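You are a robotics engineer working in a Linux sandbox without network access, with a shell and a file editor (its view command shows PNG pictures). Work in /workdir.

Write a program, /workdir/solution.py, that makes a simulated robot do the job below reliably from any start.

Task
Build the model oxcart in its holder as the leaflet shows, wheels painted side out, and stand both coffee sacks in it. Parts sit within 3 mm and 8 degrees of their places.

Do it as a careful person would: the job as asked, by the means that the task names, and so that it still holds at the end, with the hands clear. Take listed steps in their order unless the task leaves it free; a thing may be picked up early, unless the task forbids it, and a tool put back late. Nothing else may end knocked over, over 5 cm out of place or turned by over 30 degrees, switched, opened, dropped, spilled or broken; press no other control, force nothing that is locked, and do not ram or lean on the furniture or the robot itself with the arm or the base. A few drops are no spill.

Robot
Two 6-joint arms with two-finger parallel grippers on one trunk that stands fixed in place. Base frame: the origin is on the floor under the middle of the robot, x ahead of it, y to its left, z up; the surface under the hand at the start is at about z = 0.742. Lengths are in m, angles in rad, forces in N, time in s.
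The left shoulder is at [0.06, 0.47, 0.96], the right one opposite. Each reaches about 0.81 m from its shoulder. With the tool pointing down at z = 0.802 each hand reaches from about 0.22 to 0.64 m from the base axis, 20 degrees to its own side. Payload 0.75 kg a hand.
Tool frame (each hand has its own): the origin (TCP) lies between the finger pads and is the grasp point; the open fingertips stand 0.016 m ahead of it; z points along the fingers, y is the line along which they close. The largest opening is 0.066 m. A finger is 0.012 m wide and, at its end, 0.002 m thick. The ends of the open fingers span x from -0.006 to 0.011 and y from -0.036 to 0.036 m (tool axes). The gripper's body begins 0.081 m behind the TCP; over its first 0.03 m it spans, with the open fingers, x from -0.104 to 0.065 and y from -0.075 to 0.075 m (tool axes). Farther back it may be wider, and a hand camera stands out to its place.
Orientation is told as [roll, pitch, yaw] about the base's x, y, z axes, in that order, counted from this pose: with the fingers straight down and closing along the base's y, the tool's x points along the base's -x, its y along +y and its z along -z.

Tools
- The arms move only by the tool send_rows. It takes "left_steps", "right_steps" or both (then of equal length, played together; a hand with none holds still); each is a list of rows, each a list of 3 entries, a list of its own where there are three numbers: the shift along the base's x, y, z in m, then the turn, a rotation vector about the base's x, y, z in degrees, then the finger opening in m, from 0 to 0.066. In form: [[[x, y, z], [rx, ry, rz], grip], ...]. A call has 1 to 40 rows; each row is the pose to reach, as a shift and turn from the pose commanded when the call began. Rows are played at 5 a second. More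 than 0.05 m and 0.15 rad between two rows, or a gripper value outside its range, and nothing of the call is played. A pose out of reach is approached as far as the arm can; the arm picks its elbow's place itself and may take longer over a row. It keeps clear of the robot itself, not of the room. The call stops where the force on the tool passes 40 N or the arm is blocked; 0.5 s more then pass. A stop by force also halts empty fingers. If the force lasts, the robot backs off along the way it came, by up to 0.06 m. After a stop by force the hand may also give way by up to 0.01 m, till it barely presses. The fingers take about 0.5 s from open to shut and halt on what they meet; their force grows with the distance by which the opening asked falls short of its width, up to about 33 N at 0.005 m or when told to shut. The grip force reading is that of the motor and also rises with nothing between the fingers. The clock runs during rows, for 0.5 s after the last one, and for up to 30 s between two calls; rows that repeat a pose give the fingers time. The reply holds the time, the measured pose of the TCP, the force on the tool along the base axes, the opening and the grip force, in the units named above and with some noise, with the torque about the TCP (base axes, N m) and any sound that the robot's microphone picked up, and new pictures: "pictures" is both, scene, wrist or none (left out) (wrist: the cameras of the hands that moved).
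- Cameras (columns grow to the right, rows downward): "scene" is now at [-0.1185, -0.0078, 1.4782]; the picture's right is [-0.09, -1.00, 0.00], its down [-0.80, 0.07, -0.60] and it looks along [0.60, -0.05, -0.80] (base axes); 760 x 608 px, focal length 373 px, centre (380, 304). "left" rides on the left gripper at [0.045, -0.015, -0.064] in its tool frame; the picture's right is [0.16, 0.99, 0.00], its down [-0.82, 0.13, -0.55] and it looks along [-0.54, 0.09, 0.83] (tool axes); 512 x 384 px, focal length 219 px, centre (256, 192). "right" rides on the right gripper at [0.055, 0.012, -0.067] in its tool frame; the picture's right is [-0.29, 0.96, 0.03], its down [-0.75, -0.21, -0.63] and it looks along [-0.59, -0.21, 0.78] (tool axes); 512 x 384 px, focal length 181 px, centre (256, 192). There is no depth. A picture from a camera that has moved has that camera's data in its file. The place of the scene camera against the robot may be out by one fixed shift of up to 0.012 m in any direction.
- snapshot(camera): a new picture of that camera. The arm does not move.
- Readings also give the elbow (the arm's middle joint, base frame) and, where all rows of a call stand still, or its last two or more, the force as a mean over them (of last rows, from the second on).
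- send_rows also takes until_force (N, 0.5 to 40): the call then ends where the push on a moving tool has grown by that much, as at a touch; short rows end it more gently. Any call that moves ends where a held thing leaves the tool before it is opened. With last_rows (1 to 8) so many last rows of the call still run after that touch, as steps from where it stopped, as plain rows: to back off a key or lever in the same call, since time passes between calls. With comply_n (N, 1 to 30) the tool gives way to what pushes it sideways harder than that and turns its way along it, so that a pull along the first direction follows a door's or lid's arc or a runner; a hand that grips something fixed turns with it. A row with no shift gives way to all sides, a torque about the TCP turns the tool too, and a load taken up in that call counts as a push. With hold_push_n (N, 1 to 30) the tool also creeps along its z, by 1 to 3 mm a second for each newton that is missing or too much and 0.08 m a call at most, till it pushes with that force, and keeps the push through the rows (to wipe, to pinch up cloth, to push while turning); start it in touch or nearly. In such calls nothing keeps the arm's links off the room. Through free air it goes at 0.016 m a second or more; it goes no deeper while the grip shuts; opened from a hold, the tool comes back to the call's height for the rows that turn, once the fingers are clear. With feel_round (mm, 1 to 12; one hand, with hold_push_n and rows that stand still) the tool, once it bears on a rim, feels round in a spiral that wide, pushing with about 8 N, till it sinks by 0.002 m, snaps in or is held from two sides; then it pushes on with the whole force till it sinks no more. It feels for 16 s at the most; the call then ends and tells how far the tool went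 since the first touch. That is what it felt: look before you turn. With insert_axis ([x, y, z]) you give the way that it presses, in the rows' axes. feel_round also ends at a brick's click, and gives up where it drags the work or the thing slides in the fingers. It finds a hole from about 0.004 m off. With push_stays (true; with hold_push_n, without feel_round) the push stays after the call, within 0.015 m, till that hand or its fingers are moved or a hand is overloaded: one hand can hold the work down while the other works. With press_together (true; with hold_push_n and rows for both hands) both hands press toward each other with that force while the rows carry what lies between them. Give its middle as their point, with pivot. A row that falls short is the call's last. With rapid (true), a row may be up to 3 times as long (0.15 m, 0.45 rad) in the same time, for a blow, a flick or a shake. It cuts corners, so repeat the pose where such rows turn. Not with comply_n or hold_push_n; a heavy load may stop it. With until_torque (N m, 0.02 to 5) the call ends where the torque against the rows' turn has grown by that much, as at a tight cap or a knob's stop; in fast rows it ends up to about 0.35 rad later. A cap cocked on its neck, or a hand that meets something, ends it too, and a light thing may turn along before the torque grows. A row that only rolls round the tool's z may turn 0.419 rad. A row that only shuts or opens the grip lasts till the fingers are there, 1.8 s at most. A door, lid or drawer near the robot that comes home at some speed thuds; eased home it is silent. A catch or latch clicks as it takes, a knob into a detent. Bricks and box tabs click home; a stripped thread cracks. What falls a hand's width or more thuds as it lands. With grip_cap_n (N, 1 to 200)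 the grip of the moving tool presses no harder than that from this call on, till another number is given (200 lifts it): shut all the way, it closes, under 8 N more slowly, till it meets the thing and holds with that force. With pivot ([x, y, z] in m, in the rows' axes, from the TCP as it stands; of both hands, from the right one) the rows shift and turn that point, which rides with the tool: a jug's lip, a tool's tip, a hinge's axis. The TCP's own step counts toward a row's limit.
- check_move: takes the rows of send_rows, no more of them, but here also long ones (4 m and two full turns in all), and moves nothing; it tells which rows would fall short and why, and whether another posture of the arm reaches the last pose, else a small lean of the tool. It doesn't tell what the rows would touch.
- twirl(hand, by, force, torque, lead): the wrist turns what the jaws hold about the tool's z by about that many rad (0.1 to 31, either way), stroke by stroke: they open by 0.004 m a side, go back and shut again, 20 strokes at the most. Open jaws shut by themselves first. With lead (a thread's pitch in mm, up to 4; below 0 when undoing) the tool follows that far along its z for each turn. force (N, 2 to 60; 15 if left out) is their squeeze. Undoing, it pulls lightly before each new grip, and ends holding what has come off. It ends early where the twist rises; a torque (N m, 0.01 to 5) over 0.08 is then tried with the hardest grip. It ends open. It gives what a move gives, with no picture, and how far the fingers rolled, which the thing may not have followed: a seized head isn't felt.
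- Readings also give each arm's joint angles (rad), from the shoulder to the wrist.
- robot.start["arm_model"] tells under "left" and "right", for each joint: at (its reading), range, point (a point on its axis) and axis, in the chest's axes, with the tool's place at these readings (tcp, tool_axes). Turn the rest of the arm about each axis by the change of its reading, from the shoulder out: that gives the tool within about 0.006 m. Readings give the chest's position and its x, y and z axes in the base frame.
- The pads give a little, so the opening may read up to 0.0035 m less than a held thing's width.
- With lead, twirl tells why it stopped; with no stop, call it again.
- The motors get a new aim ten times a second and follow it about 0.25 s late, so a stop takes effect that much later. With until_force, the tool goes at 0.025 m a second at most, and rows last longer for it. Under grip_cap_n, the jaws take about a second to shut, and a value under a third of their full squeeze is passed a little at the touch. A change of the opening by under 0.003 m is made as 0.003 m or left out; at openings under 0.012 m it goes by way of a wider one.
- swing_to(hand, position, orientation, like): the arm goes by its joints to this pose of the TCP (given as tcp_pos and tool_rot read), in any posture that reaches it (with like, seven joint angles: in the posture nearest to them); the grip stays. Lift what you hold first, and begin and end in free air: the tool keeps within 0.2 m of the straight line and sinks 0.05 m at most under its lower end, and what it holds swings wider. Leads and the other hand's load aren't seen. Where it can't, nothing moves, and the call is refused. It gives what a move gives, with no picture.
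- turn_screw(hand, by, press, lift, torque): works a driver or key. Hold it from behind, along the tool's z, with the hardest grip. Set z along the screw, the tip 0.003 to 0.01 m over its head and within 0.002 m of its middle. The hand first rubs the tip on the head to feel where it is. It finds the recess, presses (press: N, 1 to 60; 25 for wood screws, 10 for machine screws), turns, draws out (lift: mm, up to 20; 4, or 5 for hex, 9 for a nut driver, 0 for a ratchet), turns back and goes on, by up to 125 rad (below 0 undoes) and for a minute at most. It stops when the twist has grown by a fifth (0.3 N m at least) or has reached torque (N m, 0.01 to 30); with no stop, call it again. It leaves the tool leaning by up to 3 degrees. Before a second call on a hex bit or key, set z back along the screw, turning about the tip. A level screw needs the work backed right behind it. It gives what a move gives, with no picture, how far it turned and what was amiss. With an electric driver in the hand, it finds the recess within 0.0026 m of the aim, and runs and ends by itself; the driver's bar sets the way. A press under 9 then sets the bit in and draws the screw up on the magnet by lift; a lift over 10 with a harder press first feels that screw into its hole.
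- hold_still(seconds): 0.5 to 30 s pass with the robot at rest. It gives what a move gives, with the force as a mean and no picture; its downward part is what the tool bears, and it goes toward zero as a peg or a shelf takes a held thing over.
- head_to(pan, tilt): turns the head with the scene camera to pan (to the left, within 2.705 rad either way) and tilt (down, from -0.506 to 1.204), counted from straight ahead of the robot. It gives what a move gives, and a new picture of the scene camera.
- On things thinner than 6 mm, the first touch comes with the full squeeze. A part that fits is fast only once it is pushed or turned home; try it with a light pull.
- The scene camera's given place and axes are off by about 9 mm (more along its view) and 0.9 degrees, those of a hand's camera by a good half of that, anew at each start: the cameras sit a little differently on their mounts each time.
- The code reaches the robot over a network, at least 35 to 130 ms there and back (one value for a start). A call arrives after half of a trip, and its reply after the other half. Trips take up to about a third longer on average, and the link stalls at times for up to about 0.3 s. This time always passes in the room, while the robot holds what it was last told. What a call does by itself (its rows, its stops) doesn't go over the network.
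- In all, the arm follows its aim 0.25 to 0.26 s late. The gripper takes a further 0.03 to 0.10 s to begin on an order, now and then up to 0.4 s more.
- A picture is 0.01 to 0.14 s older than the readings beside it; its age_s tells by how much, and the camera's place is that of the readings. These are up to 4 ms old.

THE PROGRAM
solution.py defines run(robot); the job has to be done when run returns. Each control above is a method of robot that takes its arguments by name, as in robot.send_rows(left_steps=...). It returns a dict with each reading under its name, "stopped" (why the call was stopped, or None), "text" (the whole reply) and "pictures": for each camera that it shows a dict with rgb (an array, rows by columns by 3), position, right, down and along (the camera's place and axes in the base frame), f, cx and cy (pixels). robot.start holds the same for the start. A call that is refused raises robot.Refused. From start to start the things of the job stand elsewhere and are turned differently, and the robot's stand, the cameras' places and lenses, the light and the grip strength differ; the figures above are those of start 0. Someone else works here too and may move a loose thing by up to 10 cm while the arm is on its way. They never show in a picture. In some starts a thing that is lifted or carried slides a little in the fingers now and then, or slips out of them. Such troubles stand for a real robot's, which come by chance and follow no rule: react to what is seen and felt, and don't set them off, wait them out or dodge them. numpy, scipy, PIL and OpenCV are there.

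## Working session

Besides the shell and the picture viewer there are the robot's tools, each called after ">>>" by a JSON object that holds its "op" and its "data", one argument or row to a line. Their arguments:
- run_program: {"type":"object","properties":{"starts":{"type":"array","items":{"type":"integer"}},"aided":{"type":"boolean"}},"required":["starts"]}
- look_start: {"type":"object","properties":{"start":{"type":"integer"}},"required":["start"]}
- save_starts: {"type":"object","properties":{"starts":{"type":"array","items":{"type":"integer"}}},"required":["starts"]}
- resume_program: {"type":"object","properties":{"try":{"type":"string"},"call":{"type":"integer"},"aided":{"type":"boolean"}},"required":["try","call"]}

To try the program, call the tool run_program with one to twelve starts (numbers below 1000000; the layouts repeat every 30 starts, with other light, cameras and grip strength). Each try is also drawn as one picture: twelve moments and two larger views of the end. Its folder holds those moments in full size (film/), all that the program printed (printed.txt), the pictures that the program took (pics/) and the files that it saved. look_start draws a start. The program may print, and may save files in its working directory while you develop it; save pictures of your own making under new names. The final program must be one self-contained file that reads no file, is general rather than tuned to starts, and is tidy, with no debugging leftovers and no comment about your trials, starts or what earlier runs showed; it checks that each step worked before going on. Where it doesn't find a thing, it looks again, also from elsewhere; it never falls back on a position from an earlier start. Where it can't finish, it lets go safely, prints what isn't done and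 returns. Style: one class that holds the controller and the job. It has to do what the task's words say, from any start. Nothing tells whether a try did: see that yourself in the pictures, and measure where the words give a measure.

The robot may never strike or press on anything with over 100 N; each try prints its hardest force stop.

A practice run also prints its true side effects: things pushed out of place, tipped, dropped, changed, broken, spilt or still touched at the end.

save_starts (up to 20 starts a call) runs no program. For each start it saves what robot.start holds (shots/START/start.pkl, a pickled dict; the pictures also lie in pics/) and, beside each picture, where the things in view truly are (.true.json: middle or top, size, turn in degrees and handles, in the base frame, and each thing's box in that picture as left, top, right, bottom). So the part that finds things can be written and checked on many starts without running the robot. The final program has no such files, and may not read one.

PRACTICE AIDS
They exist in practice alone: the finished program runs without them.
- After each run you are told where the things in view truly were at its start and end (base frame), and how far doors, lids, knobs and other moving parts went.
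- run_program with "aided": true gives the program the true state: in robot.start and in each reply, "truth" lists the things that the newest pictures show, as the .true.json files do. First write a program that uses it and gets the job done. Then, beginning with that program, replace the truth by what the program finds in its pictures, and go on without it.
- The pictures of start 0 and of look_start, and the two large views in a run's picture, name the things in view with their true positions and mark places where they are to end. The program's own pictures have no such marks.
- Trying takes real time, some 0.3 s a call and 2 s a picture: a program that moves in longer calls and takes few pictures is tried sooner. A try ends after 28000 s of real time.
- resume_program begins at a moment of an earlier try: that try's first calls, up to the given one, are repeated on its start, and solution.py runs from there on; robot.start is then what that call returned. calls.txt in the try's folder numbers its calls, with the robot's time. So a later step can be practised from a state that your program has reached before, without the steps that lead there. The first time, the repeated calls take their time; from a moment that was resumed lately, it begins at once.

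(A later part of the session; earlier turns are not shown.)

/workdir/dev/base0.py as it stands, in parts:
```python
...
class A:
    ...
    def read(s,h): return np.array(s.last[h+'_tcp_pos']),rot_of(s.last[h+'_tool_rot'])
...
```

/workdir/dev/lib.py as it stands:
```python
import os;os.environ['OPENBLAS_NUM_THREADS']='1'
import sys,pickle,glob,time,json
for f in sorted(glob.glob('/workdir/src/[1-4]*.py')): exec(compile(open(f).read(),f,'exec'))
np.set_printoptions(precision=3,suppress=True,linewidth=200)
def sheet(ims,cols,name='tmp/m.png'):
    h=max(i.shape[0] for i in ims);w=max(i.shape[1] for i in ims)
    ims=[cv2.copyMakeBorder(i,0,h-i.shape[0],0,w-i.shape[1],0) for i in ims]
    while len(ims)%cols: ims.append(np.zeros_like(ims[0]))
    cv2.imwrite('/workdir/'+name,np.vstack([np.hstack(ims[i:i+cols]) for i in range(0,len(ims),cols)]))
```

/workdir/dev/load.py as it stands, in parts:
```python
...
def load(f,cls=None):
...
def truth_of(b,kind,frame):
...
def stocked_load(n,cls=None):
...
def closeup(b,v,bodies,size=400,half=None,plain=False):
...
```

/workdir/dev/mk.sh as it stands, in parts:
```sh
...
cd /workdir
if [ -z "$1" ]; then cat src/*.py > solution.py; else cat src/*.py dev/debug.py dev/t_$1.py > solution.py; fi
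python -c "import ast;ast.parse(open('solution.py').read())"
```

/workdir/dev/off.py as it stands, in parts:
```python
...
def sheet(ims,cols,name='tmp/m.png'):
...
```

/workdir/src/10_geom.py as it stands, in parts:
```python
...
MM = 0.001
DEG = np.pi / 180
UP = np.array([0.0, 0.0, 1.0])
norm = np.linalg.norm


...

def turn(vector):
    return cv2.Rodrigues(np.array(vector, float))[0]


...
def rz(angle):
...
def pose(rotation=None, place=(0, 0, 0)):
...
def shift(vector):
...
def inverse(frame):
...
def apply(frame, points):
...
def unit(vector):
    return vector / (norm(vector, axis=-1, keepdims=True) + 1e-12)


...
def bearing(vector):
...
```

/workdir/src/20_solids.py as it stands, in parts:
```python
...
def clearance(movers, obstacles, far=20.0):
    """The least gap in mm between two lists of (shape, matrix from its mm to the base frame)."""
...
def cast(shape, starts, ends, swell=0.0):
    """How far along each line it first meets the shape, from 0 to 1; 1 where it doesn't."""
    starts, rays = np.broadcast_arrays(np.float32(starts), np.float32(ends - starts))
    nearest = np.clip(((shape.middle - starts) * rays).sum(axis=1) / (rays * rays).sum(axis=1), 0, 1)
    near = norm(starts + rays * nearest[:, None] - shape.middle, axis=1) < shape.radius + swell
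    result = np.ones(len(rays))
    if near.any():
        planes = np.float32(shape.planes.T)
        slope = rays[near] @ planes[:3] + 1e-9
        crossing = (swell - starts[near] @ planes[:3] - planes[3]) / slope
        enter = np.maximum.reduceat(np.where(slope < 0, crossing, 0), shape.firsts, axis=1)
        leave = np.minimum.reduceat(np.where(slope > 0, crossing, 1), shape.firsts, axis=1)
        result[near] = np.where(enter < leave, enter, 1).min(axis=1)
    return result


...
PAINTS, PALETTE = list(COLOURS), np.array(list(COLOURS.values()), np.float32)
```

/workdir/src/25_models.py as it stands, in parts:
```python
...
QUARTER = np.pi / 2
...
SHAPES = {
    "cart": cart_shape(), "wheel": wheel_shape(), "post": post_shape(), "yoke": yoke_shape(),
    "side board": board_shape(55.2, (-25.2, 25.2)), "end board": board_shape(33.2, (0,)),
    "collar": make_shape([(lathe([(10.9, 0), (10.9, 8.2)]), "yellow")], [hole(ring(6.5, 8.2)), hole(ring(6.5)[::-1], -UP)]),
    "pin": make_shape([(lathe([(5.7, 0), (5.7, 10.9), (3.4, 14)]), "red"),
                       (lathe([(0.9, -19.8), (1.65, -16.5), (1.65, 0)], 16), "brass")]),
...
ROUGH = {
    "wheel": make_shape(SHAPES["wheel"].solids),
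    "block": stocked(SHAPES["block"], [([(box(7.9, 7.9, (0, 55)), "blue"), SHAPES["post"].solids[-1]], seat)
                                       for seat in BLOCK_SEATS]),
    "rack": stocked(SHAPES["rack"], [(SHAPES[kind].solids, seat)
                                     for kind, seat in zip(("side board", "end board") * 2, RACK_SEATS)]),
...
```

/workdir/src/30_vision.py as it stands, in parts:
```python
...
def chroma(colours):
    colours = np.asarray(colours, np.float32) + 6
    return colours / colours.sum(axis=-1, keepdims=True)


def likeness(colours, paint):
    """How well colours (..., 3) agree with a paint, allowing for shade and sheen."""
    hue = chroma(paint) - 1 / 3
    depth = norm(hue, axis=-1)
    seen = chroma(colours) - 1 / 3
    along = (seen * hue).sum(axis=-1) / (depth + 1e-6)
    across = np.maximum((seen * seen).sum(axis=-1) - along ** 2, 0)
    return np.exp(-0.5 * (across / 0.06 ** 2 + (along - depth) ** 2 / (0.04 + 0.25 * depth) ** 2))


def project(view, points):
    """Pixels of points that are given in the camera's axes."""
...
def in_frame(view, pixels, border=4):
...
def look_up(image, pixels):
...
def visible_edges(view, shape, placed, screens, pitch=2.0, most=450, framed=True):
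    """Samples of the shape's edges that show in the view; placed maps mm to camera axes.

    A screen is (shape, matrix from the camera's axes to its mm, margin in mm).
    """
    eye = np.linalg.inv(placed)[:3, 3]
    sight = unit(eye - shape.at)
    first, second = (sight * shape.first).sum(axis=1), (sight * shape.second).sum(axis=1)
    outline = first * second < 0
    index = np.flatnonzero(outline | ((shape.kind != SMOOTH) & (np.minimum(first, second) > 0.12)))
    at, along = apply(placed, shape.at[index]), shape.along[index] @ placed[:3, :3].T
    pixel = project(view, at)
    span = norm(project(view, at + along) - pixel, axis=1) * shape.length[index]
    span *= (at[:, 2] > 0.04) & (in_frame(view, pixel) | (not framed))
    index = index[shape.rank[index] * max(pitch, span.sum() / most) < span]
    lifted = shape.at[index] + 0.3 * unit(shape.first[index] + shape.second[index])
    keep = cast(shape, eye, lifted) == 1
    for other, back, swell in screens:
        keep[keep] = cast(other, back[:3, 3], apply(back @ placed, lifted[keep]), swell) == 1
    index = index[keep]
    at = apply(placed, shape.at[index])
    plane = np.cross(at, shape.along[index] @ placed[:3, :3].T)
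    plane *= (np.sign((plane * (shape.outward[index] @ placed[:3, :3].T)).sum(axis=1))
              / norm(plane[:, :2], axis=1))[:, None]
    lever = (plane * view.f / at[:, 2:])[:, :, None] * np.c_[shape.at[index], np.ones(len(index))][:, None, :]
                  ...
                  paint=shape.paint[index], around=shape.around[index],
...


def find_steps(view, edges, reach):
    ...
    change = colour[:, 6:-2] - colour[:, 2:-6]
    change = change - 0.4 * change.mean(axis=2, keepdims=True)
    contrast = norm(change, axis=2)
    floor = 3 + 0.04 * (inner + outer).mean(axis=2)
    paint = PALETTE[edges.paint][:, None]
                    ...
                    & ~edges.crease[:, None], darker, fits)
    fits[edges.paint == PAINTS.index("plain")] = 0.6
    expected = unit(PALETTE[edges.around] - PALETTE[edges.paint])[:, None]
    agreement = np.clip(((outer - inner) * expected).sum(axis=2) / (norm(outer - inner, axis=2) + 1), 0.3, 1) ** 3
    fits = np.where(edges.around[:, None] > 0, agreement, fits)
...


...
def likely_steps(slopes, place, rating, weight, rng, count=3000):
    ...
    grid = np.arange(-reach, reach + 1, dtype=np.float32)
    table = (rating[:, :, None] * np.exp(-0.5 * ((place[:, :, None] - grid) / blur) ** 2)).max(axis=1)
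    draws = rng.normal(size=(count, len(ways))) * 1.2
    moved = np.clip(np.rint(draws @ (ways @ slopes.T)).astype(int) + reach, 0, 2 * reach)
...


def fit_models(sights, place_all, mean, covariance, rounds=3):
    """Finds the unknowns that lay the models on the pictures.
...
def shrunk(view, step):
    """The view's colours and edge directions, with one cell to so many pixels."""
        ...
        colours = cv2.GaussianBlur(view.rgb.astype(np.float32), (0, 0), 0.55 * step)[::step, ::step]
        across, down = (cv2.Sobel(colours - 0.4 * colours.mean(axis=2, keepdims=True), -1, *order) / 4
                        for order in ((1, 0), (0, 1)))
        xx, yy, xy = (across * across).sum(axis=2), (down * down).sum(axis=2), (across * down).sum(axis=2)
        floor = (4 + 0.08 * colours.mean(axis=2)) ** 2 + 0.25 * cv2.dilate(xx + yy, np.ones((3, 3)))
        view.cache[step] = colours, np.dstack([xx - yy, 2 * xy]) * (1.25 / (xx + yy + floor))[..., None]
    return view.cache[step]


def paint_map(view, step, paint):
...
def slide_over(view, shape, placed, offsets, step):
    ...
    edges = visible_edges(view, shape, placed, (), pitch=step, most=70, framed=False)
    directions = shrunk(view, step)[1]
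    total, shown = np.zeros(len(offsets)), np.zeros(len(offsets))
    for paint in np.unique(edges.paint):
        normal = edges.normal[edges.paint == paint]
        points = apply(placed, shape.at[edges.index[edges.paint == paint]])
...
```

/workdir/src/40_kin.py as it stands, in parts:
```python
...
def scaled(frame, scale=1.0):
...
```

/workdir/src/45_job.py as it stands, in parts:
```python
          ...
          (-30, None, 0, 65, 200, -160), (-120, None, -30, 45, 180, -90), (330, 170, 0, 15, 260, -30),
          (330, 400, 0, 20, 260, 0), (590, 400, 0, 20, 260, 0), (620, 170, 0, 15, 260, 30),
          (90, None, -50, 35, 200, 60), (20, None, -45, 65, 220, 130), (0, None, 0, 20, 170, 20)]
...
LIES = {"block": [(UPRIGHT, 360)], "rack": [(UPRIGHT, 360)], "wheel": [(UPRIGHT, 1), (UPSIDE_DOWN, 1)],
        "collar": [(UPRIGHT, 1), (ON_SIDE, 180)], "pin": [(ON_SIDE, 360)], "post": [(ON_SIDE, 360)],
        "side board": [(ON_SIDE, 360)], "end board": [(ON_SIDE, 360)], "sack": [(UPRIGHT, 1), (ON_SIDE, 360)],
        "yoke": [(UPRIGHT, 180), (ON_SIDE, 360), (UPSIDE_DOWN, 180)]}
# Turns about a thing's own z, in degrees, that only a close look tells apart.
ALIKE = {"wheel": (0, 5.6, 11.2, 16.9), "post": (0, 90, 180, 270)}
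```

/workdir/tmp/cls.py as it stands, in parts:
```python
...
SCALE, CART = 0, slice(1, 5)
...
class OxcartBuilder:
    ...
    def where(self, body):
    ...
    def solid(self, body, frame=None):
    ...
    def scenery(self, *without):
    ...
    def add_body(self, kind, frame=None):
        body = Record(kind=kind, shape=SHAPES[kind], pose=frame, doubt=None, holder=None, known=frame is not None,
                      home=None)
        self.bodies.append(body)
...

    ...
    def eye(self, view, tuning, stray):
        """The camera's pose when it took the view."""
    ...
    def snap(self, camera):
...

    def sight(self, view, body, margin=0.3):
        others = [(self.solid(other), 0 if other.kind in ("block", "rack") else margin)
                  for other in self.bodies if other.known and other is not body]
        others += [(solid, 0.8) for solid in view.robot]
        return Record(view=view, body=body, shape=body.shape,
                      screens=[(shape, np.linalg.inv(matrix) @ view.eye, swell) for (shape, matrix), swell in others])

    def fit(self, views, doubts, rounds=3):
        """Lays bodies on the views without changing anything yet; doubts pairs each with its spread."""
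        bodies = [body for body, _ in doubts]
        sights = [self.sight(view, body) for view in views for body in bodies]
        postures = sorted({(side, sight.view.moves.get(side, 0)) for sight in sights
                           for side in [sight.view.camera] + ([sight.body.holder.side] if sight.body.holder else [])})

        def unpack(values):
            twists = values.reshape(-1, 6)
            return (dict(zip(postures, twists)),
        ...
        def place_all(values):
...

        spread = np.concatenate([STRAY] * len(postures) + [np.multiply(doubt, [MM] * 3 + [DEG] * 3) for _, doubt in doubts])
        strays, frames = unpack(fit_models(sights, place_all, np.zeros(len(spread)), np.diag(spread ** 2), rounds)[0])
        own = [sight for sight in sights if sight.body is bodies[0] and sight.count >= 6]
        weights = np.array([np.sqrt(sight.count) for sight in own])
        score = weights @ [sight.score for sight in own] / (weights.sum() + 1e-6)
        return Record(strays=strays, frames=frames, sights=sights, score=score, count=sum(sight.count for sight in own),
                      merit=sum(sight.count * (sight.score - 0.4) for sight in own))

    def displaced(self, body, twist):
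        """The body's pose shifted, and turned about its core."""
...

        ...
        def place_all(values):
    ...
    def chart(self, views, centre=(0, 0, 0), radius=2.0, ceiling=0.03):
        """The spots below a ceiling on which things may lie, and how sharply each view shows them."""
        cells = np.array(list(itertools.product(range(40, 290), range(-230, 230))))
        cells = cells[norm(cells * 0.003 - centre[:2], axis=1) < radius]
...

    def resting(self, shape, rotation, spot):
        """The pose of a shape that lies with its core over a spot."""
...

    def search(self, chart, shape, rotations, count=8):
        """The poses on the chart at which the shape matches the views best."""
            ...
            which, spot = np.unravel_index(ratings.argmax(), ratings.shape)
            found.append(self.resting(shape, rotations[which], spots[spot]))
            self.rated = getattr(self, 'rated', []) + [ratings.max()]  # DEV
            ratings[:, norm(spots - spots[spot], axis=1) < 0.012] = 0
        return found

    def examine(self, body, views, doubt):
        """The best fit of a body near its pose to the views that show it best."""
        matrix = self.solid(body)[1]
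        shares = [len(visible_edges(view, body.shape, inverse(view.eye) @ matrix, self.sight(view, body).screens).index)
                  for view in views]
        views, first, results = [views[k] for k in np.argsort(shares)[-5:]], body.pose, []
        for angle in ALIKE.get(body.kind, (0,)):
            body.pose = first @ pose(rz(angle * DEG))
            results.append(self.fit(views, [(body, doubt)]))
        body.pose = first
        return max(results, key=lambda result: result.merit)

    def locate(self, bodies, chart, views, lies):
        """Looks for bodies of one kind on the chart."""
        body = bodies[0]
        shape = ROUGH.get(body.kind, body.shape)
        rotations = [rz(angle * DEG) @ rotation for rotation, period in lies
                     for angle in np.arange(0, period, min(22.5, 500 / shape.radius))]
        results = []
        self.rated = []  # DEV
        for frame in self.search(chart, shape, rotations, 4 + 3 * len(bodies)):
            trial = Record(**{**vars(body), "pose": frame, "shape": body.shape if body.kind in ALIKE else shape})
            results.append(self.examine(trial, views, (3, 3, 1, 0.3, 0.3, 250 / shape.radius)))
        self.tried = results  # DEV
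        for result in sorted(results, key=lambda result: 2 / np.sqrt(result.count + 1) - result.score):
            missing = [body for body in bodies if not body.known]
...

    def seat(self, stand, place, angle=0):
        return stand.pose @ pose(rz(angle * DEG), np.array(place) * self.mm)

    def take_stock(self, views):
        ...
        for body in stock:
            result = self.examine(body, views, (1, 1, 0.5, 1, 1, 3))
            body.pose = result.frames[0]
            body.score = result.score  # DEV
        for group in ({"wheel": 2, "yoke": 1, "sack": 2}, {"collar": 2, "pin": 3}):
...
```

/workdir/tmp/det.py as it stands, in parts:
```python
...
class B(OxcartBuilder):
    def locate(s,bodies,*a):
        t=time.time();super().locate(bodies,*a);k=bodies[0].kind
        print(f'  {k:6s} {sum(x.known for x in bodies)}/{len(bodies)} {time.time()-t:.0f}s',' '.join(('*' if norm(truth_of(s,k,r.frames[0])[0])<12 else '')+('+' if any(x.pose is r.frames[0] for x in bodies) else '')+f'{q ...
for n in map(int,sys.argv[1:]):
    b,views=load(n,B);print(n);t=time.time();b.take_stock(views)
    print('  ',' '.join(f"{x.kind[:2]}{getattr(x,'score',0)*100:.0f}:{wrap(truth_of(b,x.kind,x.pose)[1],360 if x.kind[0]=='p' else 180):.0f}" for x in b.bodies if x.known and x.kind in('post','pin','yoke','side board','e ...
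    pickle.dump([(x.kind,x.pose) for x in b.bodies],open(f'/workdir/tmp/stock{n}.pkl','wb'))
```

```bash
cd /workdir && python - <<'EOF'
import re,glob
def sub(f,*pairs):
    s=open(f).read()
    for a,b in zip(pairs[::2],pairs[1::2]):
        assert a in s,(f,a)
        s=s.replace(a,b)
    open(f,'w').write(s)
open('dev/ed.py','w').write('''def sub(f,*pairs):
    import glob
    f=glob.glob('/workdir/src/%s_*.py'%f)[0] if isinstance(f,int) else f
    s=open(f).read()
    for a,b in zip(pairs[::2],pairs[1::2]):
        if isinstance(a,tuple):
            i=s.index(a[0]);j=s.index(a[1],i+1) if a[1] else len(s);s=s[:i]+b+s[j:]
        else:
            assert a in s,(f,a)
            s=s.replace(a,b)
    open(f,'w').write(s)
''')
exec(open('dev/ed.py').read())
for f in glob.glob('src/*.py'):
    s=open(f).read()
    # norm always works on the last axis
    out='';i=0
    for m in re.finditer(r'\bnorm\(',s):
        d=1;k=m.end()
        while d: d+={'(':1,')':-1}.get(s[k],0);k+=1
        t=re.search(r', axis=(-1|1|2)$',s[m.end():k-1])
        if t: out+=s[i:m.end()+t.start()];i=k-1
    open(f,'w').write(out+s[i:])
sub(10,"norm = np.linalg.norm\n","","def turn(vector):",'''def dot(a, b):
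    return np.einsum("...i,...i->...", a, b)


def norm(vector):
    return np.sqrt(dot(vector, vector))


def grey(colours):
    return (colours[..., :1] + colours[..., 1:2] + colours[..., 2:]) / 3


def turn(vector):''',"(norm(vector, axis=-1, keepdims=True) + 1e-12)","(norm(vector)[..., None] + 1e-12)")
sub(20,"np.clip(((shape.middle - starts) * rays).sum(axis=1) / (rays * rays).sum(axis=1), 0, 1)","np.clip(dot(shape.middle - starts, rays) / dot(rays, rays), 0, 1)")
sub(25,"return colours / colours.sum(axis=-1, keepdims=True)","return colours / (3 * grey(colours))") if 0 else None
sub(30,"return colours / colours.sum(axis=-1, keepdims=True)","return colours / (3 * grey(colours))",
"(seen * hue).sum(axis=-1)","dot(seen, hue)","(seen * seen).sum(axis=-1)","dot(seen, seen)",
"(sight * shape.first).sum(axis=1), (sight * shape.second).sum(axis=1)","dot(sight, shape.first), dot(sight, shape.second)",
"change.mean(axis=2, keepdims=True)","grey(change)","(inner + outer).mean(axis=2)","grey(inner + outer)[..., 0]",
"((outer - inner) * expected).sum(axis=2)","dot(outer - inner, expected)",
"colours.mean(axis=2, keepdims=True)","grey(colours)","colours.mean(axis=2)","grey(colours)[..., 0]",
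"(across * across).sum(axis=2), (down * down).sum(axis=2), (across * down).sum(axis=2)","dot(across, across), dot(down, down), dot(across, down)",
"    table = (rating[:, :, None] * np.exp(-0.5 * ((place[:, :, None] - grid) / blur) ** 2)).max(axis=1)\n",
"    misses = np.minimum(((np.float32(place.T)[..., None] - grid) / np.float32(blur)) ** 2, 30)\n    table = (np.float32(rating.T)[..., None] * np.exp(-0.5 * misses)).max(axis=0)\n",
("        normal = edges.normal[edges.paint == paint]",None),'''        nx, ny = np.float32(edges.normal[edges.paint == paint].T[..., None])
        points = apply(placed, shape.at[edges.index[edges.paint == paint]])
        x, y, z = np.float32(points.T)[:, :, None] + np.float32(offsets.T)[:, None]
        u, v = (x * view.f / z + view.centre[0]) / step, (y * view.f / z + view.centre[1]) / step
        seen = cv2.remap(directions, u, v, cv2.INTER_LINEAR)
        rating = np.maximum(seen[..., 0] * (2 * nx * nx - 1) + seen[..., 1] * (2 * nx * ny), -0.2)
        if PAINTS[paint] in ("plain", "hole", "black"):
            rating *= 0.7
        else:
            inside, outside = (cv2.remap(paint_map(view, step, paint), u + k * nx, v + k * ny, cv2.INTER_LINEAR)
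                               for k in (-1.2, 1.8))
            rating *= 0.25 + 0.5 * inside + np.clip(inside - outside, -0.25, 0.5)
        total += rating.sum(axis=0) / len(edges.index)
        shown += seen[..., 2].sum(axis=0) / len(edges.index)
    return total, shown
''',
"np.dstack([xx - yy, 2 * xy]) * (1.25 / (xx + yy + floor))[..., None]","np.dstack([(xx - yy) * gain, 2 * xy * gain, np.ones_like(gain)])",
"        view.cache[step] = colours,","        gain = 1.25 / (xx + yy + floor)\n        view.cache[step] = colours,")
sub(60,("    def sight(self","    def fit(self"),'''    def sight(self, view, body, margin=0.3):
        """A body in a view, with what may stand in front of it."""
        others = [(*self.solid(other), 0 if other.kind in ROUGH else margin)
                  for other in self.bodies if other.known and other is not body]
        others += [(*solid, 0.8) for solid in view.robot]
        solids = [self.solid(body)] + others
        rays = np.array([apply(solid[1], solid[0].middle) for solid in solids]) - view.eye[:3, 3]
        radii = np.array([1.1 * MM * solid[0].radius for solid in solids]) + 0.005
        cones = np.where(radii < norm(rays), np.arcsin(np.minimum(radii / norm(rays), 1)), np.pi)
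        ahead = ((np.arccos(np.clip(unit(rays) @ unit(rays[0]), -1, 1)) < cones + cones[0])
                 & (norm(rays) - radii < norm(rays[0]) + radii[0]))
        return Record(view=view, body=body, shape=body.shape,
                      screens=[(shape, np.linalg.inv(matrix) @ view.eye, swell)
                               for shape, matrix, swell in itertools.compress(others, ahead[1:])])

''',
"        strays, frames = unpack(fit_models(sights, place_all, np.zeros(len(spread)), np.diag(spread ** 2), rounds)[0])\n",
'''        values = fit_models(sights, place_all, np.zeros(len(spread)), np.diag(spread ** 2), rounds)[0]
        strays, frames = unpack(values)
        for sight, matrix in zip(sights, place_all(values)):
            sight.placed = matrix
''',
("        return Record(strays=strays","    def displaced"),'''        backing = weights @ [sight.edges.backing.mean() for sight in own] / (weights.sum() + 1e-6)
        return Record(strays=strays, frames=frames, sights=sights, own=own, score=score, backing=backing,
                      count=sum(sight.count for sight in own))

''')
open('src/30_vision.py','a').write('''

def groove_signs(sight):
    """How striped each of a post's four faces looks, and how well it shows."""
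    across, along = np.meshgrid(np.linspace(-5, 5, 11), np.linspace(6, 46, 12))
    signs = np.zeros((2, 4))
    for face in range(4):
        axes = rz(face * QUARTER)
        points = np.c_[np.full(across.size, 8.4), across.ravel(), along.ravel()] @ axes.T
        seen = apply(sight.placed, points)
        pixels = project(sight.view, seen)
        shown = in_frame(sight.view, pixels) & (dot(unit(seen), unit(sight.placed[:3, :3] @ axes[:, 0])) < -0.2)
        for other, back, swell in sight.screens:
            shown &= cast(other, back[:3, 3], apply(back, seen), swell + 1) == 1
        pixels = pixels.reshape(*across.shape, 2)[shown.reshape(across.shape).all(axis=1)]
        if len(pixels) >= 4:
            profile = np.log(grey(np.float32(look_up(sight.view.rgb, pixels))).mean(axis=0).ravel() + 4)
            sideways = unit(pixels[-1, 5] - pixels[0, 5])[::-1] * [1, -1]
            weight = np.clip(abs((pixels[0, -1] - pixels[0, 0]) @ sideways) - 2.5, 0, 6) * len(pixels) / 72
            signs[:, face] = weight * min(max(profile[:3].mean(), profile[-3:].mean()) - profile[3:8].min(), 0.4), weight
    return signs
''')
sub(45,('# Turns about',None),'')
sub(65,"ratings[:, norm(spots - spots[spot]) < 0.012] = 0","ratings[:, norm(spots - spots[spot]) < np.clip(0.6 * shape.radius, 12, 30) * MM] = 0",
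("    def examine","    def locate"),'''    def examine(self, body, views, doubt):
        """The best fit of a body near its pose to the views that show it best."""
        matrix = self.solid(body)[1]
        shares = [len(visible_edges(view, body.shape, inverse(view.eye) @ matrix, self.sight(view, body).screens).index)
                  for view in views]
        views, first, results = [views[k] for k in np.argsort(shares)[-6:]], body.pose, []
        for angle in np.arange(0, 22.5, 5.6) if body.shape is SHAPES["wheel"] else [0]:
            body.pose = first @ pose(rz(angle * DEG))
            results.append(self.fit(views, [(body, doubt)]))
        body.pose = first
        return max(results, key=lambda result: result.backing)

    def turn_post(self, post, result):
        """Turns the post's pose by quarter turns till its grooves lie where all views so far show them."""
        post.signs = post.signs + sum(groove_signs(sight) for sight in result.own)
        striped = (post.signs[0] - 0.15 * post.signs[1]) / (post.signs[1] + 0.3)
        quarters = np.argmax(striped + np.roll(striped, -1))
        post.pose, post.signs = post.pose @ pose(rz(quarters * QUARTER)), np.roll(post.signs, -quarters, axis=1)
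        return quarters

''',
'''"pose": frame, "shape": body.shape if body.kind in ALIKE else shape})''','''"pose": frame, "shape": shape})''',
"4 + 3 * len(bodies)","3 + 2 * len(bodies)",
("        for result in sorted(results","    def seat"),'''        for result in sorted(results, key=lambda result: 1 / np.sqrt(result.count + 1) - result.backing):
            missing = [body for body in bodies if not body.known]
            inner = self.solid(body, result.frames[0])[1] @ shift(body.shape.core) * [0.6, 0.6, 0.6, 1] @ shift(-body.shape.core)
            if missing and result.score > 0.6 and clearance([(body.shape, inner)], self.scenery()) > -1:
                missing[0].pose, missing[0].known = result.frames[0], True

''',
'''            result = self.examine(body, views, (1, 1, 0.5, 1, 1, 3))
            body.pose = result.frames[0]
''','''            for _ in range(2):
                result = self.examine(body, views, (1, 1, 0.5, 1, 1, 3))
                body.pose = result.frames[0]
                if body.kind != "post" or not self.turn_post(body, result):
                    break
''')
sub(50,"home=None)","home=None, signs=0)")
sub('tmp/det.py',"{r.score*100:.0f}' for","{r.score*100:.0f}/{r.backing*100:.0f}' for","max([r.score for","max([r.backing for",
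"    pickle.dump","    print('   ',' | '.join(' '.join('%.0f(%.1f)'%(100*a/(w+1e-6),w) for a,w in x.signs.T) for x in b.bodies if x.kind=='post'))\n    pickle.dump","[:len(bodies)+3]","[:len(bodies)+1]")
EOF
(python tmp/det.py 1 2 > tmp/a.txt 2>&1 &  python tmp/det.py 6 10 > tmp/b.txt 2>&1; wait); cat tmp/a.txt tmp/b.txt
```

```text
1
  block  1/1 13s +16/82/46 12/58/31 max rest 0.28
  rack   1/1 12s +19/96/61 15/71/45 max rest 0.45
  wheel  2/2 4s *+42/72/52 *+40/73/52 15/35/19 max rest 0.20
  yoke   1/1 20s *+48/94/67 38/54/30 max rest 0.31
  sack   2/2 3s *+36/91/48 *+29/84/40 22/31/18 max rest 0.37
  collar 2/2 4s *+62/99/81 *+52/99/79 20/37/23 max rest 0.29
  pin    3/3 17s *+42/97/71 *+41/93/63 *+37/87/58 22/53/31 max rest 0.39
   po67:-2 po66:-2 po72:2 po79:-1 si95:-0 en93:-0 si92:-0 en91:-0 yo0:0 pi0:1 pi0:0 pi0:0 86s
    0(0.0) 38(3.7) 1(2.8) 0(0.0) | 40(0.0) 37(2.3) 2(1.8) 0(0.0) | 0(0.0) 0(0.0) 1(1.0) 4(5.7) | 0(0.0) 40(7.9) 1(4.8) 0(0.0)
2
  block  1/1 15s +13/71/36 11/19/9 max rest 0.09
  rack   1/1 10s +20/93/54 15/68/39 max rest 0.39
  wheel  1/2 3s *45/51/35 *+37/63/51 16/30/16 max rest 0.35
  yoke   1/1 8s *+38/78/50 23/48/25 max rest 0.26
  sack   2/2 3s *+35/88/46 *+28/89/49 14/37/21 max rest 0.24
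  collar 2/2 3s *+57/98/76 *+57/98/74 18/60/32 max rest 0.32
  pin    3/3 6s *+34/81/53 *+32/88/57 *+30/88/55 21/48/31 max rest 0.32
   po66:-1 po68:-18 po67:-3 po69:-1 si91:-0 en91:-0 si88:0 en84:0 yo0:-0 pi0:-0 pi0:-0 pi0:-2 59s
    0(0.0) 40(4.9) 2(4.4) 0(0.0) | 0(0.0) 40(3.6) 2(5.0) 0(0.0) | 40(1.9) 40(6.2) 2(5.6) 0(0.0) | 0(0.0) 40(1.0) 0(3.7) 1(7.7)
6
  block  1/1 15s +19/65/33 16/45/22 max rest 0.20
  rack   1/1 12s +20/92/51 16/66/37 max rest 0.37
  wheel  1/2 4s *+41/71/53 *41/60/44 16/25/14 max rest 0.44
  yoke   1/1 10s *+52/84/48 40/53/28 max rest 0.29
  sack   2/2 3s *+23/83/39 +20/83/38 14/38/18 max rest 0.26
  collar 2/2 4s *+57/95/71 *+43/97/67 21/62/33 max rest 0.36
  pin    3/3 10s *+38/90/58 *+38/90/59 *+33/86/49 18/47/28 max rest 0.36
   po55:1 po56:-2 po55:-1 po55:-0 si91:-0 en89:0 si87:0 en88:-0 yo0:0 pi0:-0 pi0:-1 pi0:-1 72s
    37(2.9) 0(0.0) 0(0.0) 2(2.0) | 40(0.9) 37(2.1) 0(0.0) 0(0.0) | 0(0.0) 37(2.4) 0(0.0) 0(0.0) | 40(2.0) 40(1.3) 2(6.8) 0(0.0)
10
  block  1/1 15s +14/73/38 9/49/23 max rest 0.23
  rack   1/1 11s +15/90/48 12/63/30 max rest 0.31
  wheel  2/2 4s *+36/85/63 *+36/90/67 20/40/23 max rest 0.26
  yoke   1/1 9s +43/88/50 34/60/31 max rest 0.31
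  sack   2/2 3s *+24/82/39 21/51/28 16/30/14 max rest 0.31
  collar 2/2 4s *+46/96/68 *+32/93/68 18/51/23 max rest 0.31
  pin    3/3 7s +34/90/54 *+27/89/54 +27/87/49 19/50/27 max rest 0.29
   po62:0 po62:-5 po58:1 po70:0 si88:1 en83:0 si77:1 en78:1 yo0:1 pi0:2 pi0:1 pi0:-3 65s
    0(0.0) 40(2.6) 5(4.5) 0(0.0) | 40(2.0) 40(4.0) 5(6.4) 0(0.0) | 40(2.0) 40(4.4) 4(4.5) 0(0.0) | 0(0.0) 40(6.2) 2(6.5) 0(0.0)
```

```bash
cd /workdir && python - <<'EOF'
exec(open('dev/ed.py').read())
sub(65,'''"pose": frame, "shape": shape})''','''"pose": frame, "shape": body.shape if body.kind == "wheel" else shape})''',"[-6:]","[-8:]")
sub('tmp/det.py',"    print('   ',' | '.join(' '.join('%.0f(%.1f)'%(100*a/(w+1e-6),w) for a,w in x.signs.T) for x in b.bodies if x.kind=='post'))\n","    print('   ',' '.join(x.kind[:2]+','.join('%.0f'%e for e in truth_of(b,x.kind,x.pose)[0]) for x in b.bodies[7:] if x.known and x.kind[-1]!='d' and norm(truth_of(b,x.kind,x.pose)[0])<60))\n",
"        print(f'  {k:6s}","        ok=[r.backing for r in s.tried if any(x.pose is r.frames[0] for x in bodies)];rest=max([r.backing for r in s.tried if not any(x.known and norm(x.pose[:3,3]-r.frames[0][:3,3])<.01 for x in bodies)]+[0])\n        print(f'{k} {len(ok)}/{len(bodies)} {min(ok+[1])*100:.0f}>{rest*100:.0f}',end='; ')\n        if 0: print(f'  {k:6s}","print(n);","print(n,end=': ');")
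EOF
(python tmp/det.py 0 1 2 6 8 10 11 > tmp/a.txt 2>&1 &  python tmp/det.py 12 13 20 22 23 24 25 > tmp/b.txt 2>&1; wait); cat tmp/a.txt tmp/b.txt
```

```text
Still running in the background as job /tmp/bash_jobs.1000/f19792316b41 (pid 3608).
```

```bash
cd /workdir; cat /tmp/bash_jobs.1000/f19792316b41/rc; cat tmp/a.txt tmp/b.txt
```

```text
0
0: block 1/1 44>32; rack 1/1 59>47; wheel 2/2 67>14; yoke 1/1 62>27; sack 2/2 48>30; collar 2/2 66>28; pin 3/3 51>56;    po70:-1 po71:-2 po73:-0 po66:-0 si92:1 en89:0 si93:0 en86:1 yo0:-0 pi0:180 pi0:0 pi0:2 126s
    po2,0,-1 wh2,0,-1 wh2,-0,-1 yo2,-0,-1 co2,-1,-1 co2,-0,-1 pi2,-0,-0 pi2,1,-1 pi2,1,-1
1: block 1/1 45>27; rack 1/1 59>46; wheel 2/2 68>13; yoke 1/1 66>31; sack 2/2 41>37; collar 2/2 75>28; pin 3/3 58>35;    po69:-2 po70:-1 po69:1 po79:-1 si94:-0 en91:-0 si92:-0 en90:-0 yo0:0 pi0:1 pi0:0 pi0:0 93s
    po-4,2,0 wh-3,2,-0 wh-3,2,-0 yo-5,2,0 sa-5,2,-0 sa-4,3,-0 co-3,2,-0 co-4,2,-0 pi-4,2,1 pi-4,2,1 pi-4,1,0
2: block 1/1 35>10; rack 1/1 53>39; wheel 2/2 57>13; yoke 1/1 50>26; sack 2/2 46>23; collar 2/2 74>32; pin 3/3 51>34;    po66:-1 po62:-14 po68:-3 po65:-1 si91:-0 en90:-0 si87:0 en87:0 yo0:-0 pi0:-0 pi0:-1 pi0:-2 70s
    po2,1,-3 wh0,1,-3 wh2,2,-3 yo2,2,-2 sa2,1,-2 sa1,2,-1 co1,1,-2 co1,0,-2 pi1,0,-2 pi2,0,-2 pi0,2,-2
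6: block 1/1 34>20; rack 1/1 52>38; wheel 2/2 63>15; yoke 1/1 48>29; sack 2/2 38>26; collar 2/2 67>37; pin 3/3 50>36;    po58:1 po54:-0 po56:1 po54:-0 si89:-0 en85:0 si88:-0 en88:-0 yo0:0 pi0:-1 pi0:-0 pi0:-1 73s
    po-6,2,-1 wh-4,2,-2 wh-6,2,-1 yo-7,4,-1 sa-5,3,-0 co-6,2,-1 co-6,3,-1 pi-6,2,-1 pi-6,3,-1 pi-6,3,-1
8: block 1/1 44>29; rack 1/1 56>44; wheel 2/2 63>15; yoke 1/1 69>31; sack 2/2 42>31; collar 2/2 56>26; pin 3/3 48>29;    po65:1 po74:-0 po72:-5 po67:1 si86:-0 en86:-1 si86:-1 en86:-1 yo0:-0 pi0:-0 pi0:-1 pi0:2 73s
    po-7,-2,-2 wh-7,-1,-3 wh-10,0,-2 yo-9,-1,-2 sa-10,-1,-3 sa-10,-0,-2 co-8,-0,-3 co-7,0,-2 pi-7,-1,-2 pi-7,-2,-3 pi-8,-2,-2
10: block 1/1 38>23; rack 1/1 47>35; wheel 2/2 68>14; yoke 1/1 48>32; sack 2/2 38>30; collar 2/2 67>29; pin 3/3 46>33;    po63:1 po63:-6 po62:-2 po69:-0 si86:1 en81:0 si78:1 en75:1 yo0:1 pi0:2 pi0:1 pi0:-4 73s
    po-10,7,1 wh-9,4,0 wh-5,5,-0 yo-13,4,0 sa-3,4,-0 sa-2,6,0 co-8,8,1 co-6,7,0 pi-11,9,1 pi-8,2,0 pi-12,10,0
11: block 1/1 39>24; rack 1/1 52>39; wheel 2/2 63>12; yoke 1/1 62>33; sack 2/2 36>26; collar 2/2 65>44; pin 3/3 46>32;    po60:1 po64:1 po67:0 po66:0 si88:1 en92:1 si85:1 en85:1 yo0:1 pi0:3 pi0:0 pi0:-8 72s
    po-3,7,-1 wh-1,5,-1 wh2,5,-1 yo-4,5,-1 sa4,6,-1 co2,5,-1 co3,6,-1 pi0,5,-1 pi-7,7,-0 pi-7,4,-1
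12: block 1/1 45>24; rack 1/1 49>32; wheel 2/2 65>16; yoke 1/1 35>21; sack 0/2 100>25; collar 2/2 59>35; pin 3/3 44>27;    po63:-5 po65:2 po71:0 po73:-1 si92:-1 en85:-1 si86:-1 en86:-1 yo0:-0 pi0:-1 pi0:-1 pi0:1 72s
    po4,-3,1 wh3,-1,1 wh-0,-1,1 yo5,-1,-0 co2,-1,1 co4,-2,1 pi1,-4,1 pi2,-3,1 pi3,-4,1
13: block 1/1 41>29; rack 1/1 50>37; wheel 2/2 61>17; yoke 1/1 32>19; sack 2/2 39>22; collar 2/2 59>42; pin 3/3 33>24;    po64:2 po64:-1 po60:-4 po65:-2 si89:-0 en90:-0 si90:-0 en88:-0 yo0:-1 pi0:-5 pi0:-0 pi0:3 78s
    po1,-1,-1 wh0,-2,-1 wh1,1,-1 yo3,-0,-1 sa-1,-1,-2 sa-1,-0,-1 co-1,-1,-1 co1,-0,-2 pi0,1,-1 pi-0,-1,-0 pi1,-0,-1
20: block 1/1 43>31; rack 1/1 55>40; wheel 2/2 63>19; yoke 1/1 60>29; sack 2/2 49>30; collar 2/2 63>27; pin 3/3 47>39;    po65:-3 po63:0 po69:-0 po72:-0 si93:-1 en93:-1 si96:-1 en92:-1 yo0:-0 pi0:-1 pi0:-1 pi0:-1 75s
    po1,-5,-1 wh-1,-3,-2 wh-4,-3,-1 yo3,-3,-1 sa-5,-3,-2 sa-8,-4,-2 co-4,-6,-1 co-3,-5,-1 pi-0,-5,-0 pi-0,-3,1 pi-1,-6,-0
22: block 1/1 40>12; rack 1/1 58>39; wheel 2/2 65>11; yoke 1/1 55>33; sack 2/2 35>25; collar 2/2 54>41; pin 3/3 45>32;    po61:1 po67:1 po70:0 po67:0 si94:0 en94:1 si93:0 en93:0 yo0:0 pi0:4 pi0:-4 pi0:-3 65s
    po-2,-1,-2 wh-3,-0,-2 wh-4,-1,-2 yo-1,-0,-3 sa-3,-0,-3 sa-4,-1,-2 co-3,-2,-2 co-5,-2,-2 pi-2,-1,-3 pi-1,-0,-3 pi-3,-1,-3
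23: block 1/1 40>26; rack 1/1 50>38; wheel 2/2 64>14; yoke 1/1 54>26; sack 2/2 43>49; collar 2/2 61>32; pin 3/3 58>27;    po72:-1 po71:-1 po75:0 po77:-0 si93:-1 en89:-0 si89:-0 en88:-1 yo0:-0 pi0:1 pi0:-2 pi0:1 77s
    po3,0,-1 wh3,-0,-2 wh2,0,-1 yo3,1,-1 sa2,1,-2 co3,-0,-1 co3,0,-1 pi2,0,-1 pi3,1,-1 pi3,0,-1
24: block 1/1 44>32; rack 1/1 51>41; wheel 2/2 61>11; yoke 1/1 57>28; sack 2/2 48>30; collar 2/2 75>24; pin 3/3 47>27;    po65:-0 po61:-2 po65:-2 po61:-1 si91:-0 en90:-0 si86:-0 en88:-0 yo0:1 pi0:1 pi0:2 pi0:0 96s
    po5,2,-0 wh4,2,-1 wh6,2,-0 yo3,2,-1 co5,1,-1 co5,2,-1 pi5,2,-1 pi3,2,-0 pi4,2,-1
25: block 1/1 39>29; rack 1/1 53>34; wheel 2/2 61>14; yoke 1/1 58>28; sack 2/2 36>23; collar 2/2 49>38; pin 3/3 43>28;    po66:-3 po59:-2 po65:-0 po65:1 si92:0 en87:0 si88:0 en87:-0 yo0:-1 pi0:-2 pi0:-1 pi0:-7 75s
    po-1,-2,-1 wh-3,-0,-2 wh-5,-2,-1 yo-1,-1,-1 sa-4,-0,-1 sa-6,-2,1 co-4,-2,-0 co-5,-1,-0 pi-4,-1,-1 pi-4,-1,-1 pi-4,-3,-1
```

```bash
cd /workdir && cat > tmp/v.py <<'EOF'
exec(open('/workdir/dev/load.py').read())
ims=[]
for n,ps in ((12,[(.399,-.365)]),(25,None),(11,None)):
    b,views=stocked_load(n);P=[x for x in b.bodies if x.kind=='sack'][0]
    if ps: P.pose=shift([*ps[0],b.table]);P.known=True
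    r=b.examine(P,views,(3,3,1,.3,.3,1));P.pose=r.frames[0];print(n,r.score,r.backing,[(s.view.camera[0],s.count,round(s.score,2)) for s in r.own])
    vs=[s.view for s in r.own][::-1][:6];vs+=vs[-1:]*(6-len(vs))
    ims+=[closeup(b,v,[P],240,half=70,plain=p) for p in((1,0) if ps else (1,)) for v in vs]
sheet(ims,6)
for n,k in ((0,'pin'),(23,'sack'),(12,'sack')):
    b,views=stocked_load(n);B=[x for x in b.bodies if x.kind==k]
    for x in B: x.known=False
    b.locate(B,b.chart(views),views,LIES[k][:1])
    for q,r in zip(b.rated,b.tried): print(n,k,round(q,2),r.frames[0][:3,3]*1000,round(r.score,2),round(r.backing,2),r.count,len(r.own))
EOF
rm -f tmp/m.png; python tmp/v.py
```

```text
12 0.76165034370513 0.3457332314661936 [('l', 17, 0.98), ('l', 26, 0.79), ('l', 40, 0.86), ('l', 45, 0.75), ('s', 49, 0.77), ('r', 84, 0.58)]
25 0.8354570934137846 0.39934858971767384 [('l', 21, 0.99), ('l', 27, 0.89), ('s', 42, 0.91), ('l', 65, 0.87), ('r', 68, 0.84), ('r', 106, 0.66), ('r', 123, 0.84)]
11 0.9027041004930968 0.4301429537123941 [('r', 42, 0.91), ('s', 43, 0.85), ('l', 50, 0.91), ('l', 54, 0.97), ('l', 52, 0.89), ('r', 64, 0.9), ('r', 75, 0.92), ('l', 99, 0.88)]
0 pin 0.37 [375.19  30.35 747.88] 0.86 0.59 245 8
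0 pin 0.31 [314.02 365.66 748.21] 0.91 0.59 127 4
0 pin 0.28 [369.   351.29 747.72] 0.8 0.51 93 4
0 pin 0.2 [ 427.97 -142.43  747.87] 0.34 0.15 187 8
0 pin 0.19 [ 146.39 -442.83  748.22] 0.86 0.56 11 1
0 pin 0.17 [ 418.59 -152.16  753.7 ] 0.46 0.25 264 8
0 pin 0.17 [317.77  92.13 748.03] 0.39 0.23 49 3
0 pin 0.17 [357.08  96.09 748.29] 0.44 0.27 74 4
0 pin 0.16 [ 427.67 -162.26  747.33] 0.41 0.17 115 8
23 sack 0.28 [ 349.09 -360.95  742.16] 0.84 0.44 210 4
23 sack 0.27 [ 394.58 -235.87  742.78] 0.88 0.43 331 5
23 sack 0.19 [119.36 666.23 742.53] 0.75 0.49 44 2
23 sack 0.17 [765.94 -96.61 740.68] 0.43 0.21 553 8
23 sack 0.17 [ 774.83 -206.24  741.35] 0.55 0.29 403 8
23 sack 0.15 [ 545.99 -185.67  760.06] 0.38 0.17 496 8
23 sack 0.14 [239.45 107.66 742.34] 0.29 0.13 262 5
12 sack 0.21 [568.32 456.73 750.25] 0.23 0.11 224 8
12 sack 0.17 [ 489.39 -146.8   767.41] 0.42 0.21 403 7
12 sack 0.17 [567.94 478.68 749.47] 0.28 0.13 184 7
12 sack 0.17 [ 498.02 -186.36  767.4 ] 0.47 0.25 323 6
12 sack 0.16 [ 514.81 -144.94  767.96] 0.42 0.2 360 8
12 sack 0.16 [427.04  79.89 753.58] 0.24 0.12 847 8
12 sack 0.15 [498.93 369.05 775.13] 0.3 0.18 538 8
```

View /workdir/tmp/m.png

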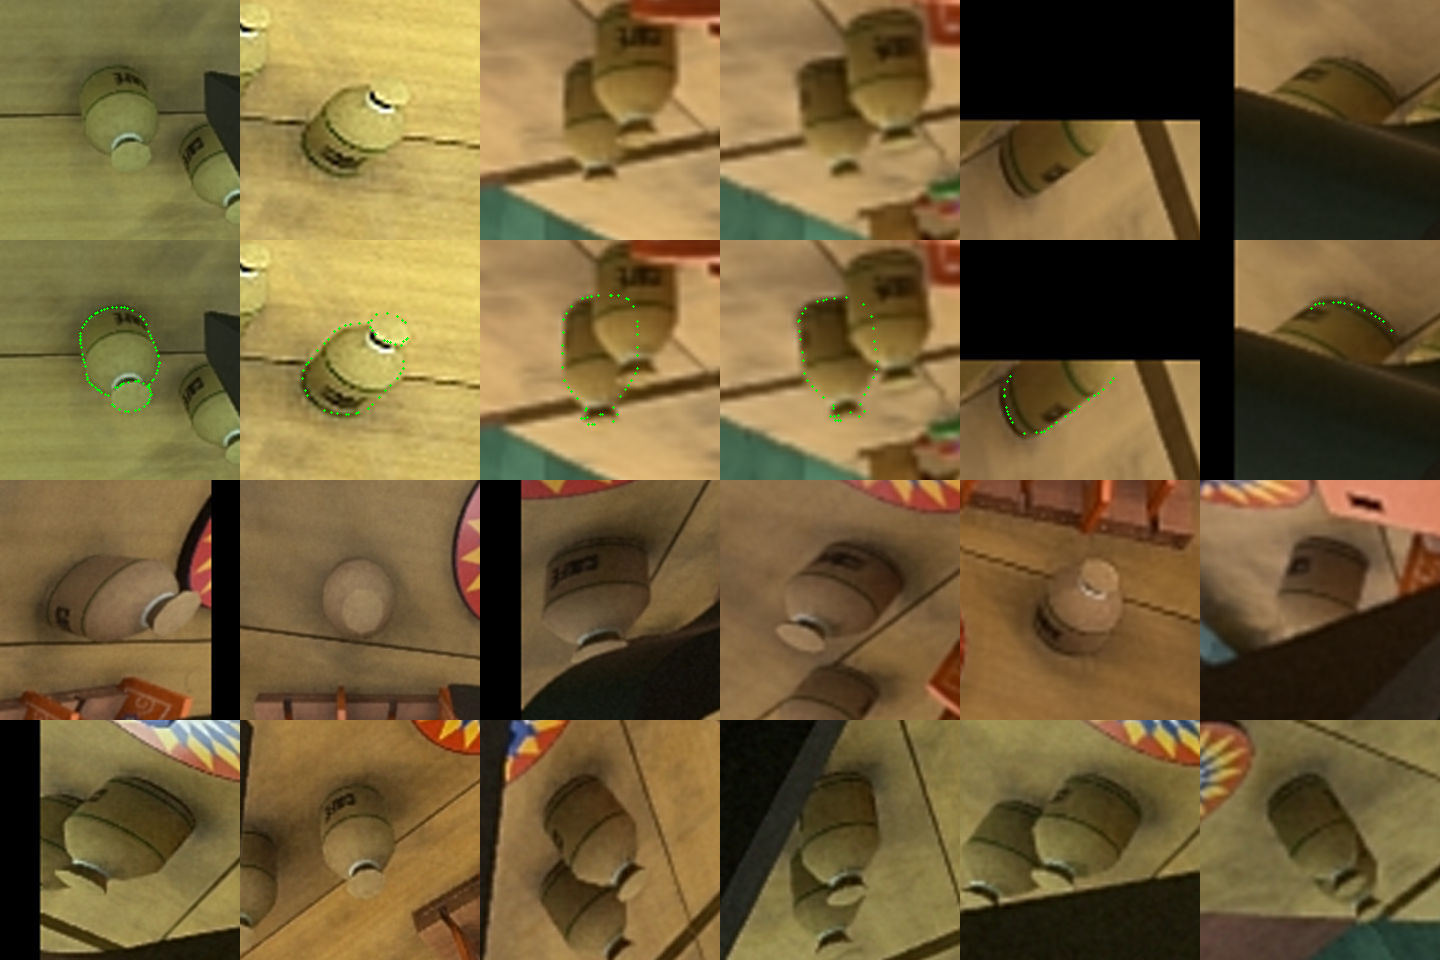

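```bash
cd /workdir && python - <<'EOF'
exec(open('dev/ed.py').read())
sub(30,"            rating *= 0.25 + 0.5 * inside + np.clip(inside - outside, -0.25, 0.5)\n",
'''            contrast = inside - outside
            if PAINTS[paint] == "burlap":
                dim, lit = (grey(cv2.remap(colours, u + k * nx, v + k * ny, cv2.INTER_LINEAR))[..., 0] for k in (-1.2, 1.8))
                contrast = 4 * np.log((lit + 8) / (dim + 8))
            rating *= 0.25 + 0.5 * inside + np.clip(contrast, -0.25, 0.5)
''',"    directions = shrunk(view, step)[1]\n","    colours, directions = shrunk(view, step)\n",
'''    fits[edges.paint == PAINTS.index("plain")] = 0.6
''','''    fits = np.where(edges.paint[:, None] == PAINTS.index("burlap"), np.maximum(fits, darker * inside), fits)
    fits[edges.paint == PAINTS.index("plain")] = 0.6
''')
sub(65,"range(40, 290), range(-230, 230)","range(48, 280), range(-215, 215)",
("            found.append(self.resting(shape, rotations[which]","        return found"),'''            frame = self.resting(shape, rotations[which], spots[spot])
            vacant = self.is_vacant(shape, frame)
            if vacant:
                found.append(frame)
                self.rated = getattr(self, 'rated', []) + [ratings.max()]  # DEV
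            ratings[:, norm(spots - spots[spot]) < (np.clip(0.6 * shape.radius, 12, 30) if vacant else 7) * MM] = 0
''',
"    def search(self",'''    def is_vacant(self, shape, frame):
        inner = scaled(frame, self.tuning[SCALE]) @ shift(shape.core) * [0.7, 0.7, 0.7, 1] @ shift(-shape.core)
        return clearance([(shape, inner)], self.scenery(), 0) > -1

    def search(self''',
("            inner = self.solid(body, result","                missing[0].pose"),'''            if missing and result.score > 0.55 + 1.5 / np.sqrt(result.count + 1) and self.is_vacant(body.shape, result.frames[0]):
''',"1 / np.sqrt(result.count + 1) - result.backing","1.5 / np.sqrt(result.count + 1) - result.backing")
sub(45,"(330, 400, 0, 20, 260, 0), ","(330, 400, 0, 20, 260, 0), (380, 330, 70, 50, 280, 0),\n          ")
EOF
(python tmp/det.py 12 > tmp/a.txt 2>&1 &  python tmp/det.py 25 > tmp/b.txt 2>&1; wait); cat tmp/a.txt tmp/b.txt
cat > tmp/carts.py <<'EOF'
exec(open('/workdir/dev/load.py').read())
for n in map(int,sys.argv[1:]):
    st=pickle.load(open(f'/workdir/shots/{n}/start.pkl','rb'));b=OxcartBuilder(Record(start=st,snapshot=lambda **k:st))
    v=b.snap('scene');f=b.search(b.chart([v],np.array([.53,.03,0]),.16),SHAPES['cart'],[rz(a*DEG) for a in range(-12,13,4)],1)[0]
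    print(n,f[:2,3].round(3).tolist(),round(bearing(f[:,0])/DEG),end='; ')
EOF
python tmp/carts.py $(seq 0 29)
```

```text
12: block 1/1 45>24; rack 1/1 49>32; wheel 2/2 65>16; yoke 1/1 35>21; sack 2/2 49>21; collar 2/2 59>35; pin 3/3 44>22;    po63:-5 po65:2 po71:0 po73:-1 si92:-1 en85:-1 si86:-1 en86:-1 yo0:-0 pi0:-1 pi0:-1 pi0:1 69s
    po4,-3,1 wh3,-1,1 wh-0,-1,1 yo5,-1,-0 co2,-1,1 co4,-2,1 pi1,-4,1 pi2,-3,1 pi3,-4,1
25: block 1/1 39>29; rack 1/1 53>34; wheel 2/2 61>14; yoke 1/1 58>28; sack 2/2 48>25; collar 2/2 49>38; pin 3/3 43>28;    po66:-3 po59:-2 po65:-0 po65:1 si92:0 en87:0 si88:0 en87:-0 yo0:-1 pi0:-2 pi0:-1 pi0:-7 74s
    po-1,-2,-1 wh-3,-0,-2 wh-5,-2,-1 yo-1,-1,-1 sa-4,-0,-1 sa-6,-2,1 co-4,-2,-0 co-5,-1,-0 pi-4,-1,-1 pi-4,-1,-1 pi-4,-3,-1
0 [0.54, -0.024] 0; 1 [0.45, 0.036] 8; 2 [0.504, 0.096] -4; 3 [0.504, -0.054] 4; 4 [0.474, -0.06] 4; 5 [0.468, 0.09] -4; 6 [0.534, -0.078] 4; 7 [0.504, 0.078] 4; 8 [0.468, -0.09] -8; 9 [0.552, -0.048] 8; 10 [0.468, 0.006] -4; 11 [0.582, -0.006] 4; 12 [0.528, 0.09] 0; 13 [0.558, 0.066] 0; 14 [0.54, 0.012] 0; 15 [0.51, 0.036] 4; 16 [0.396, 0.06] -4; 17 [0.534, -0.018] 4; 18 [0.48, -0.006] -8; 19 [0.564, 0.006] 4; 20 [0.462, 0.036] 4; 21 [0.492, -0.06] 0; 22 [0.534, -0.024] 4; 23 [0.558, 0.09] 4; 24 [0.51, -0.078] -8; 25 [0.45, 0.096] -4; 26 [0.57, -0.018] -4; 27 [0.528, -0.042] -4; 28 [0.522, -0.048] 0; 29 [0.54, 0.036] 0; 
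```

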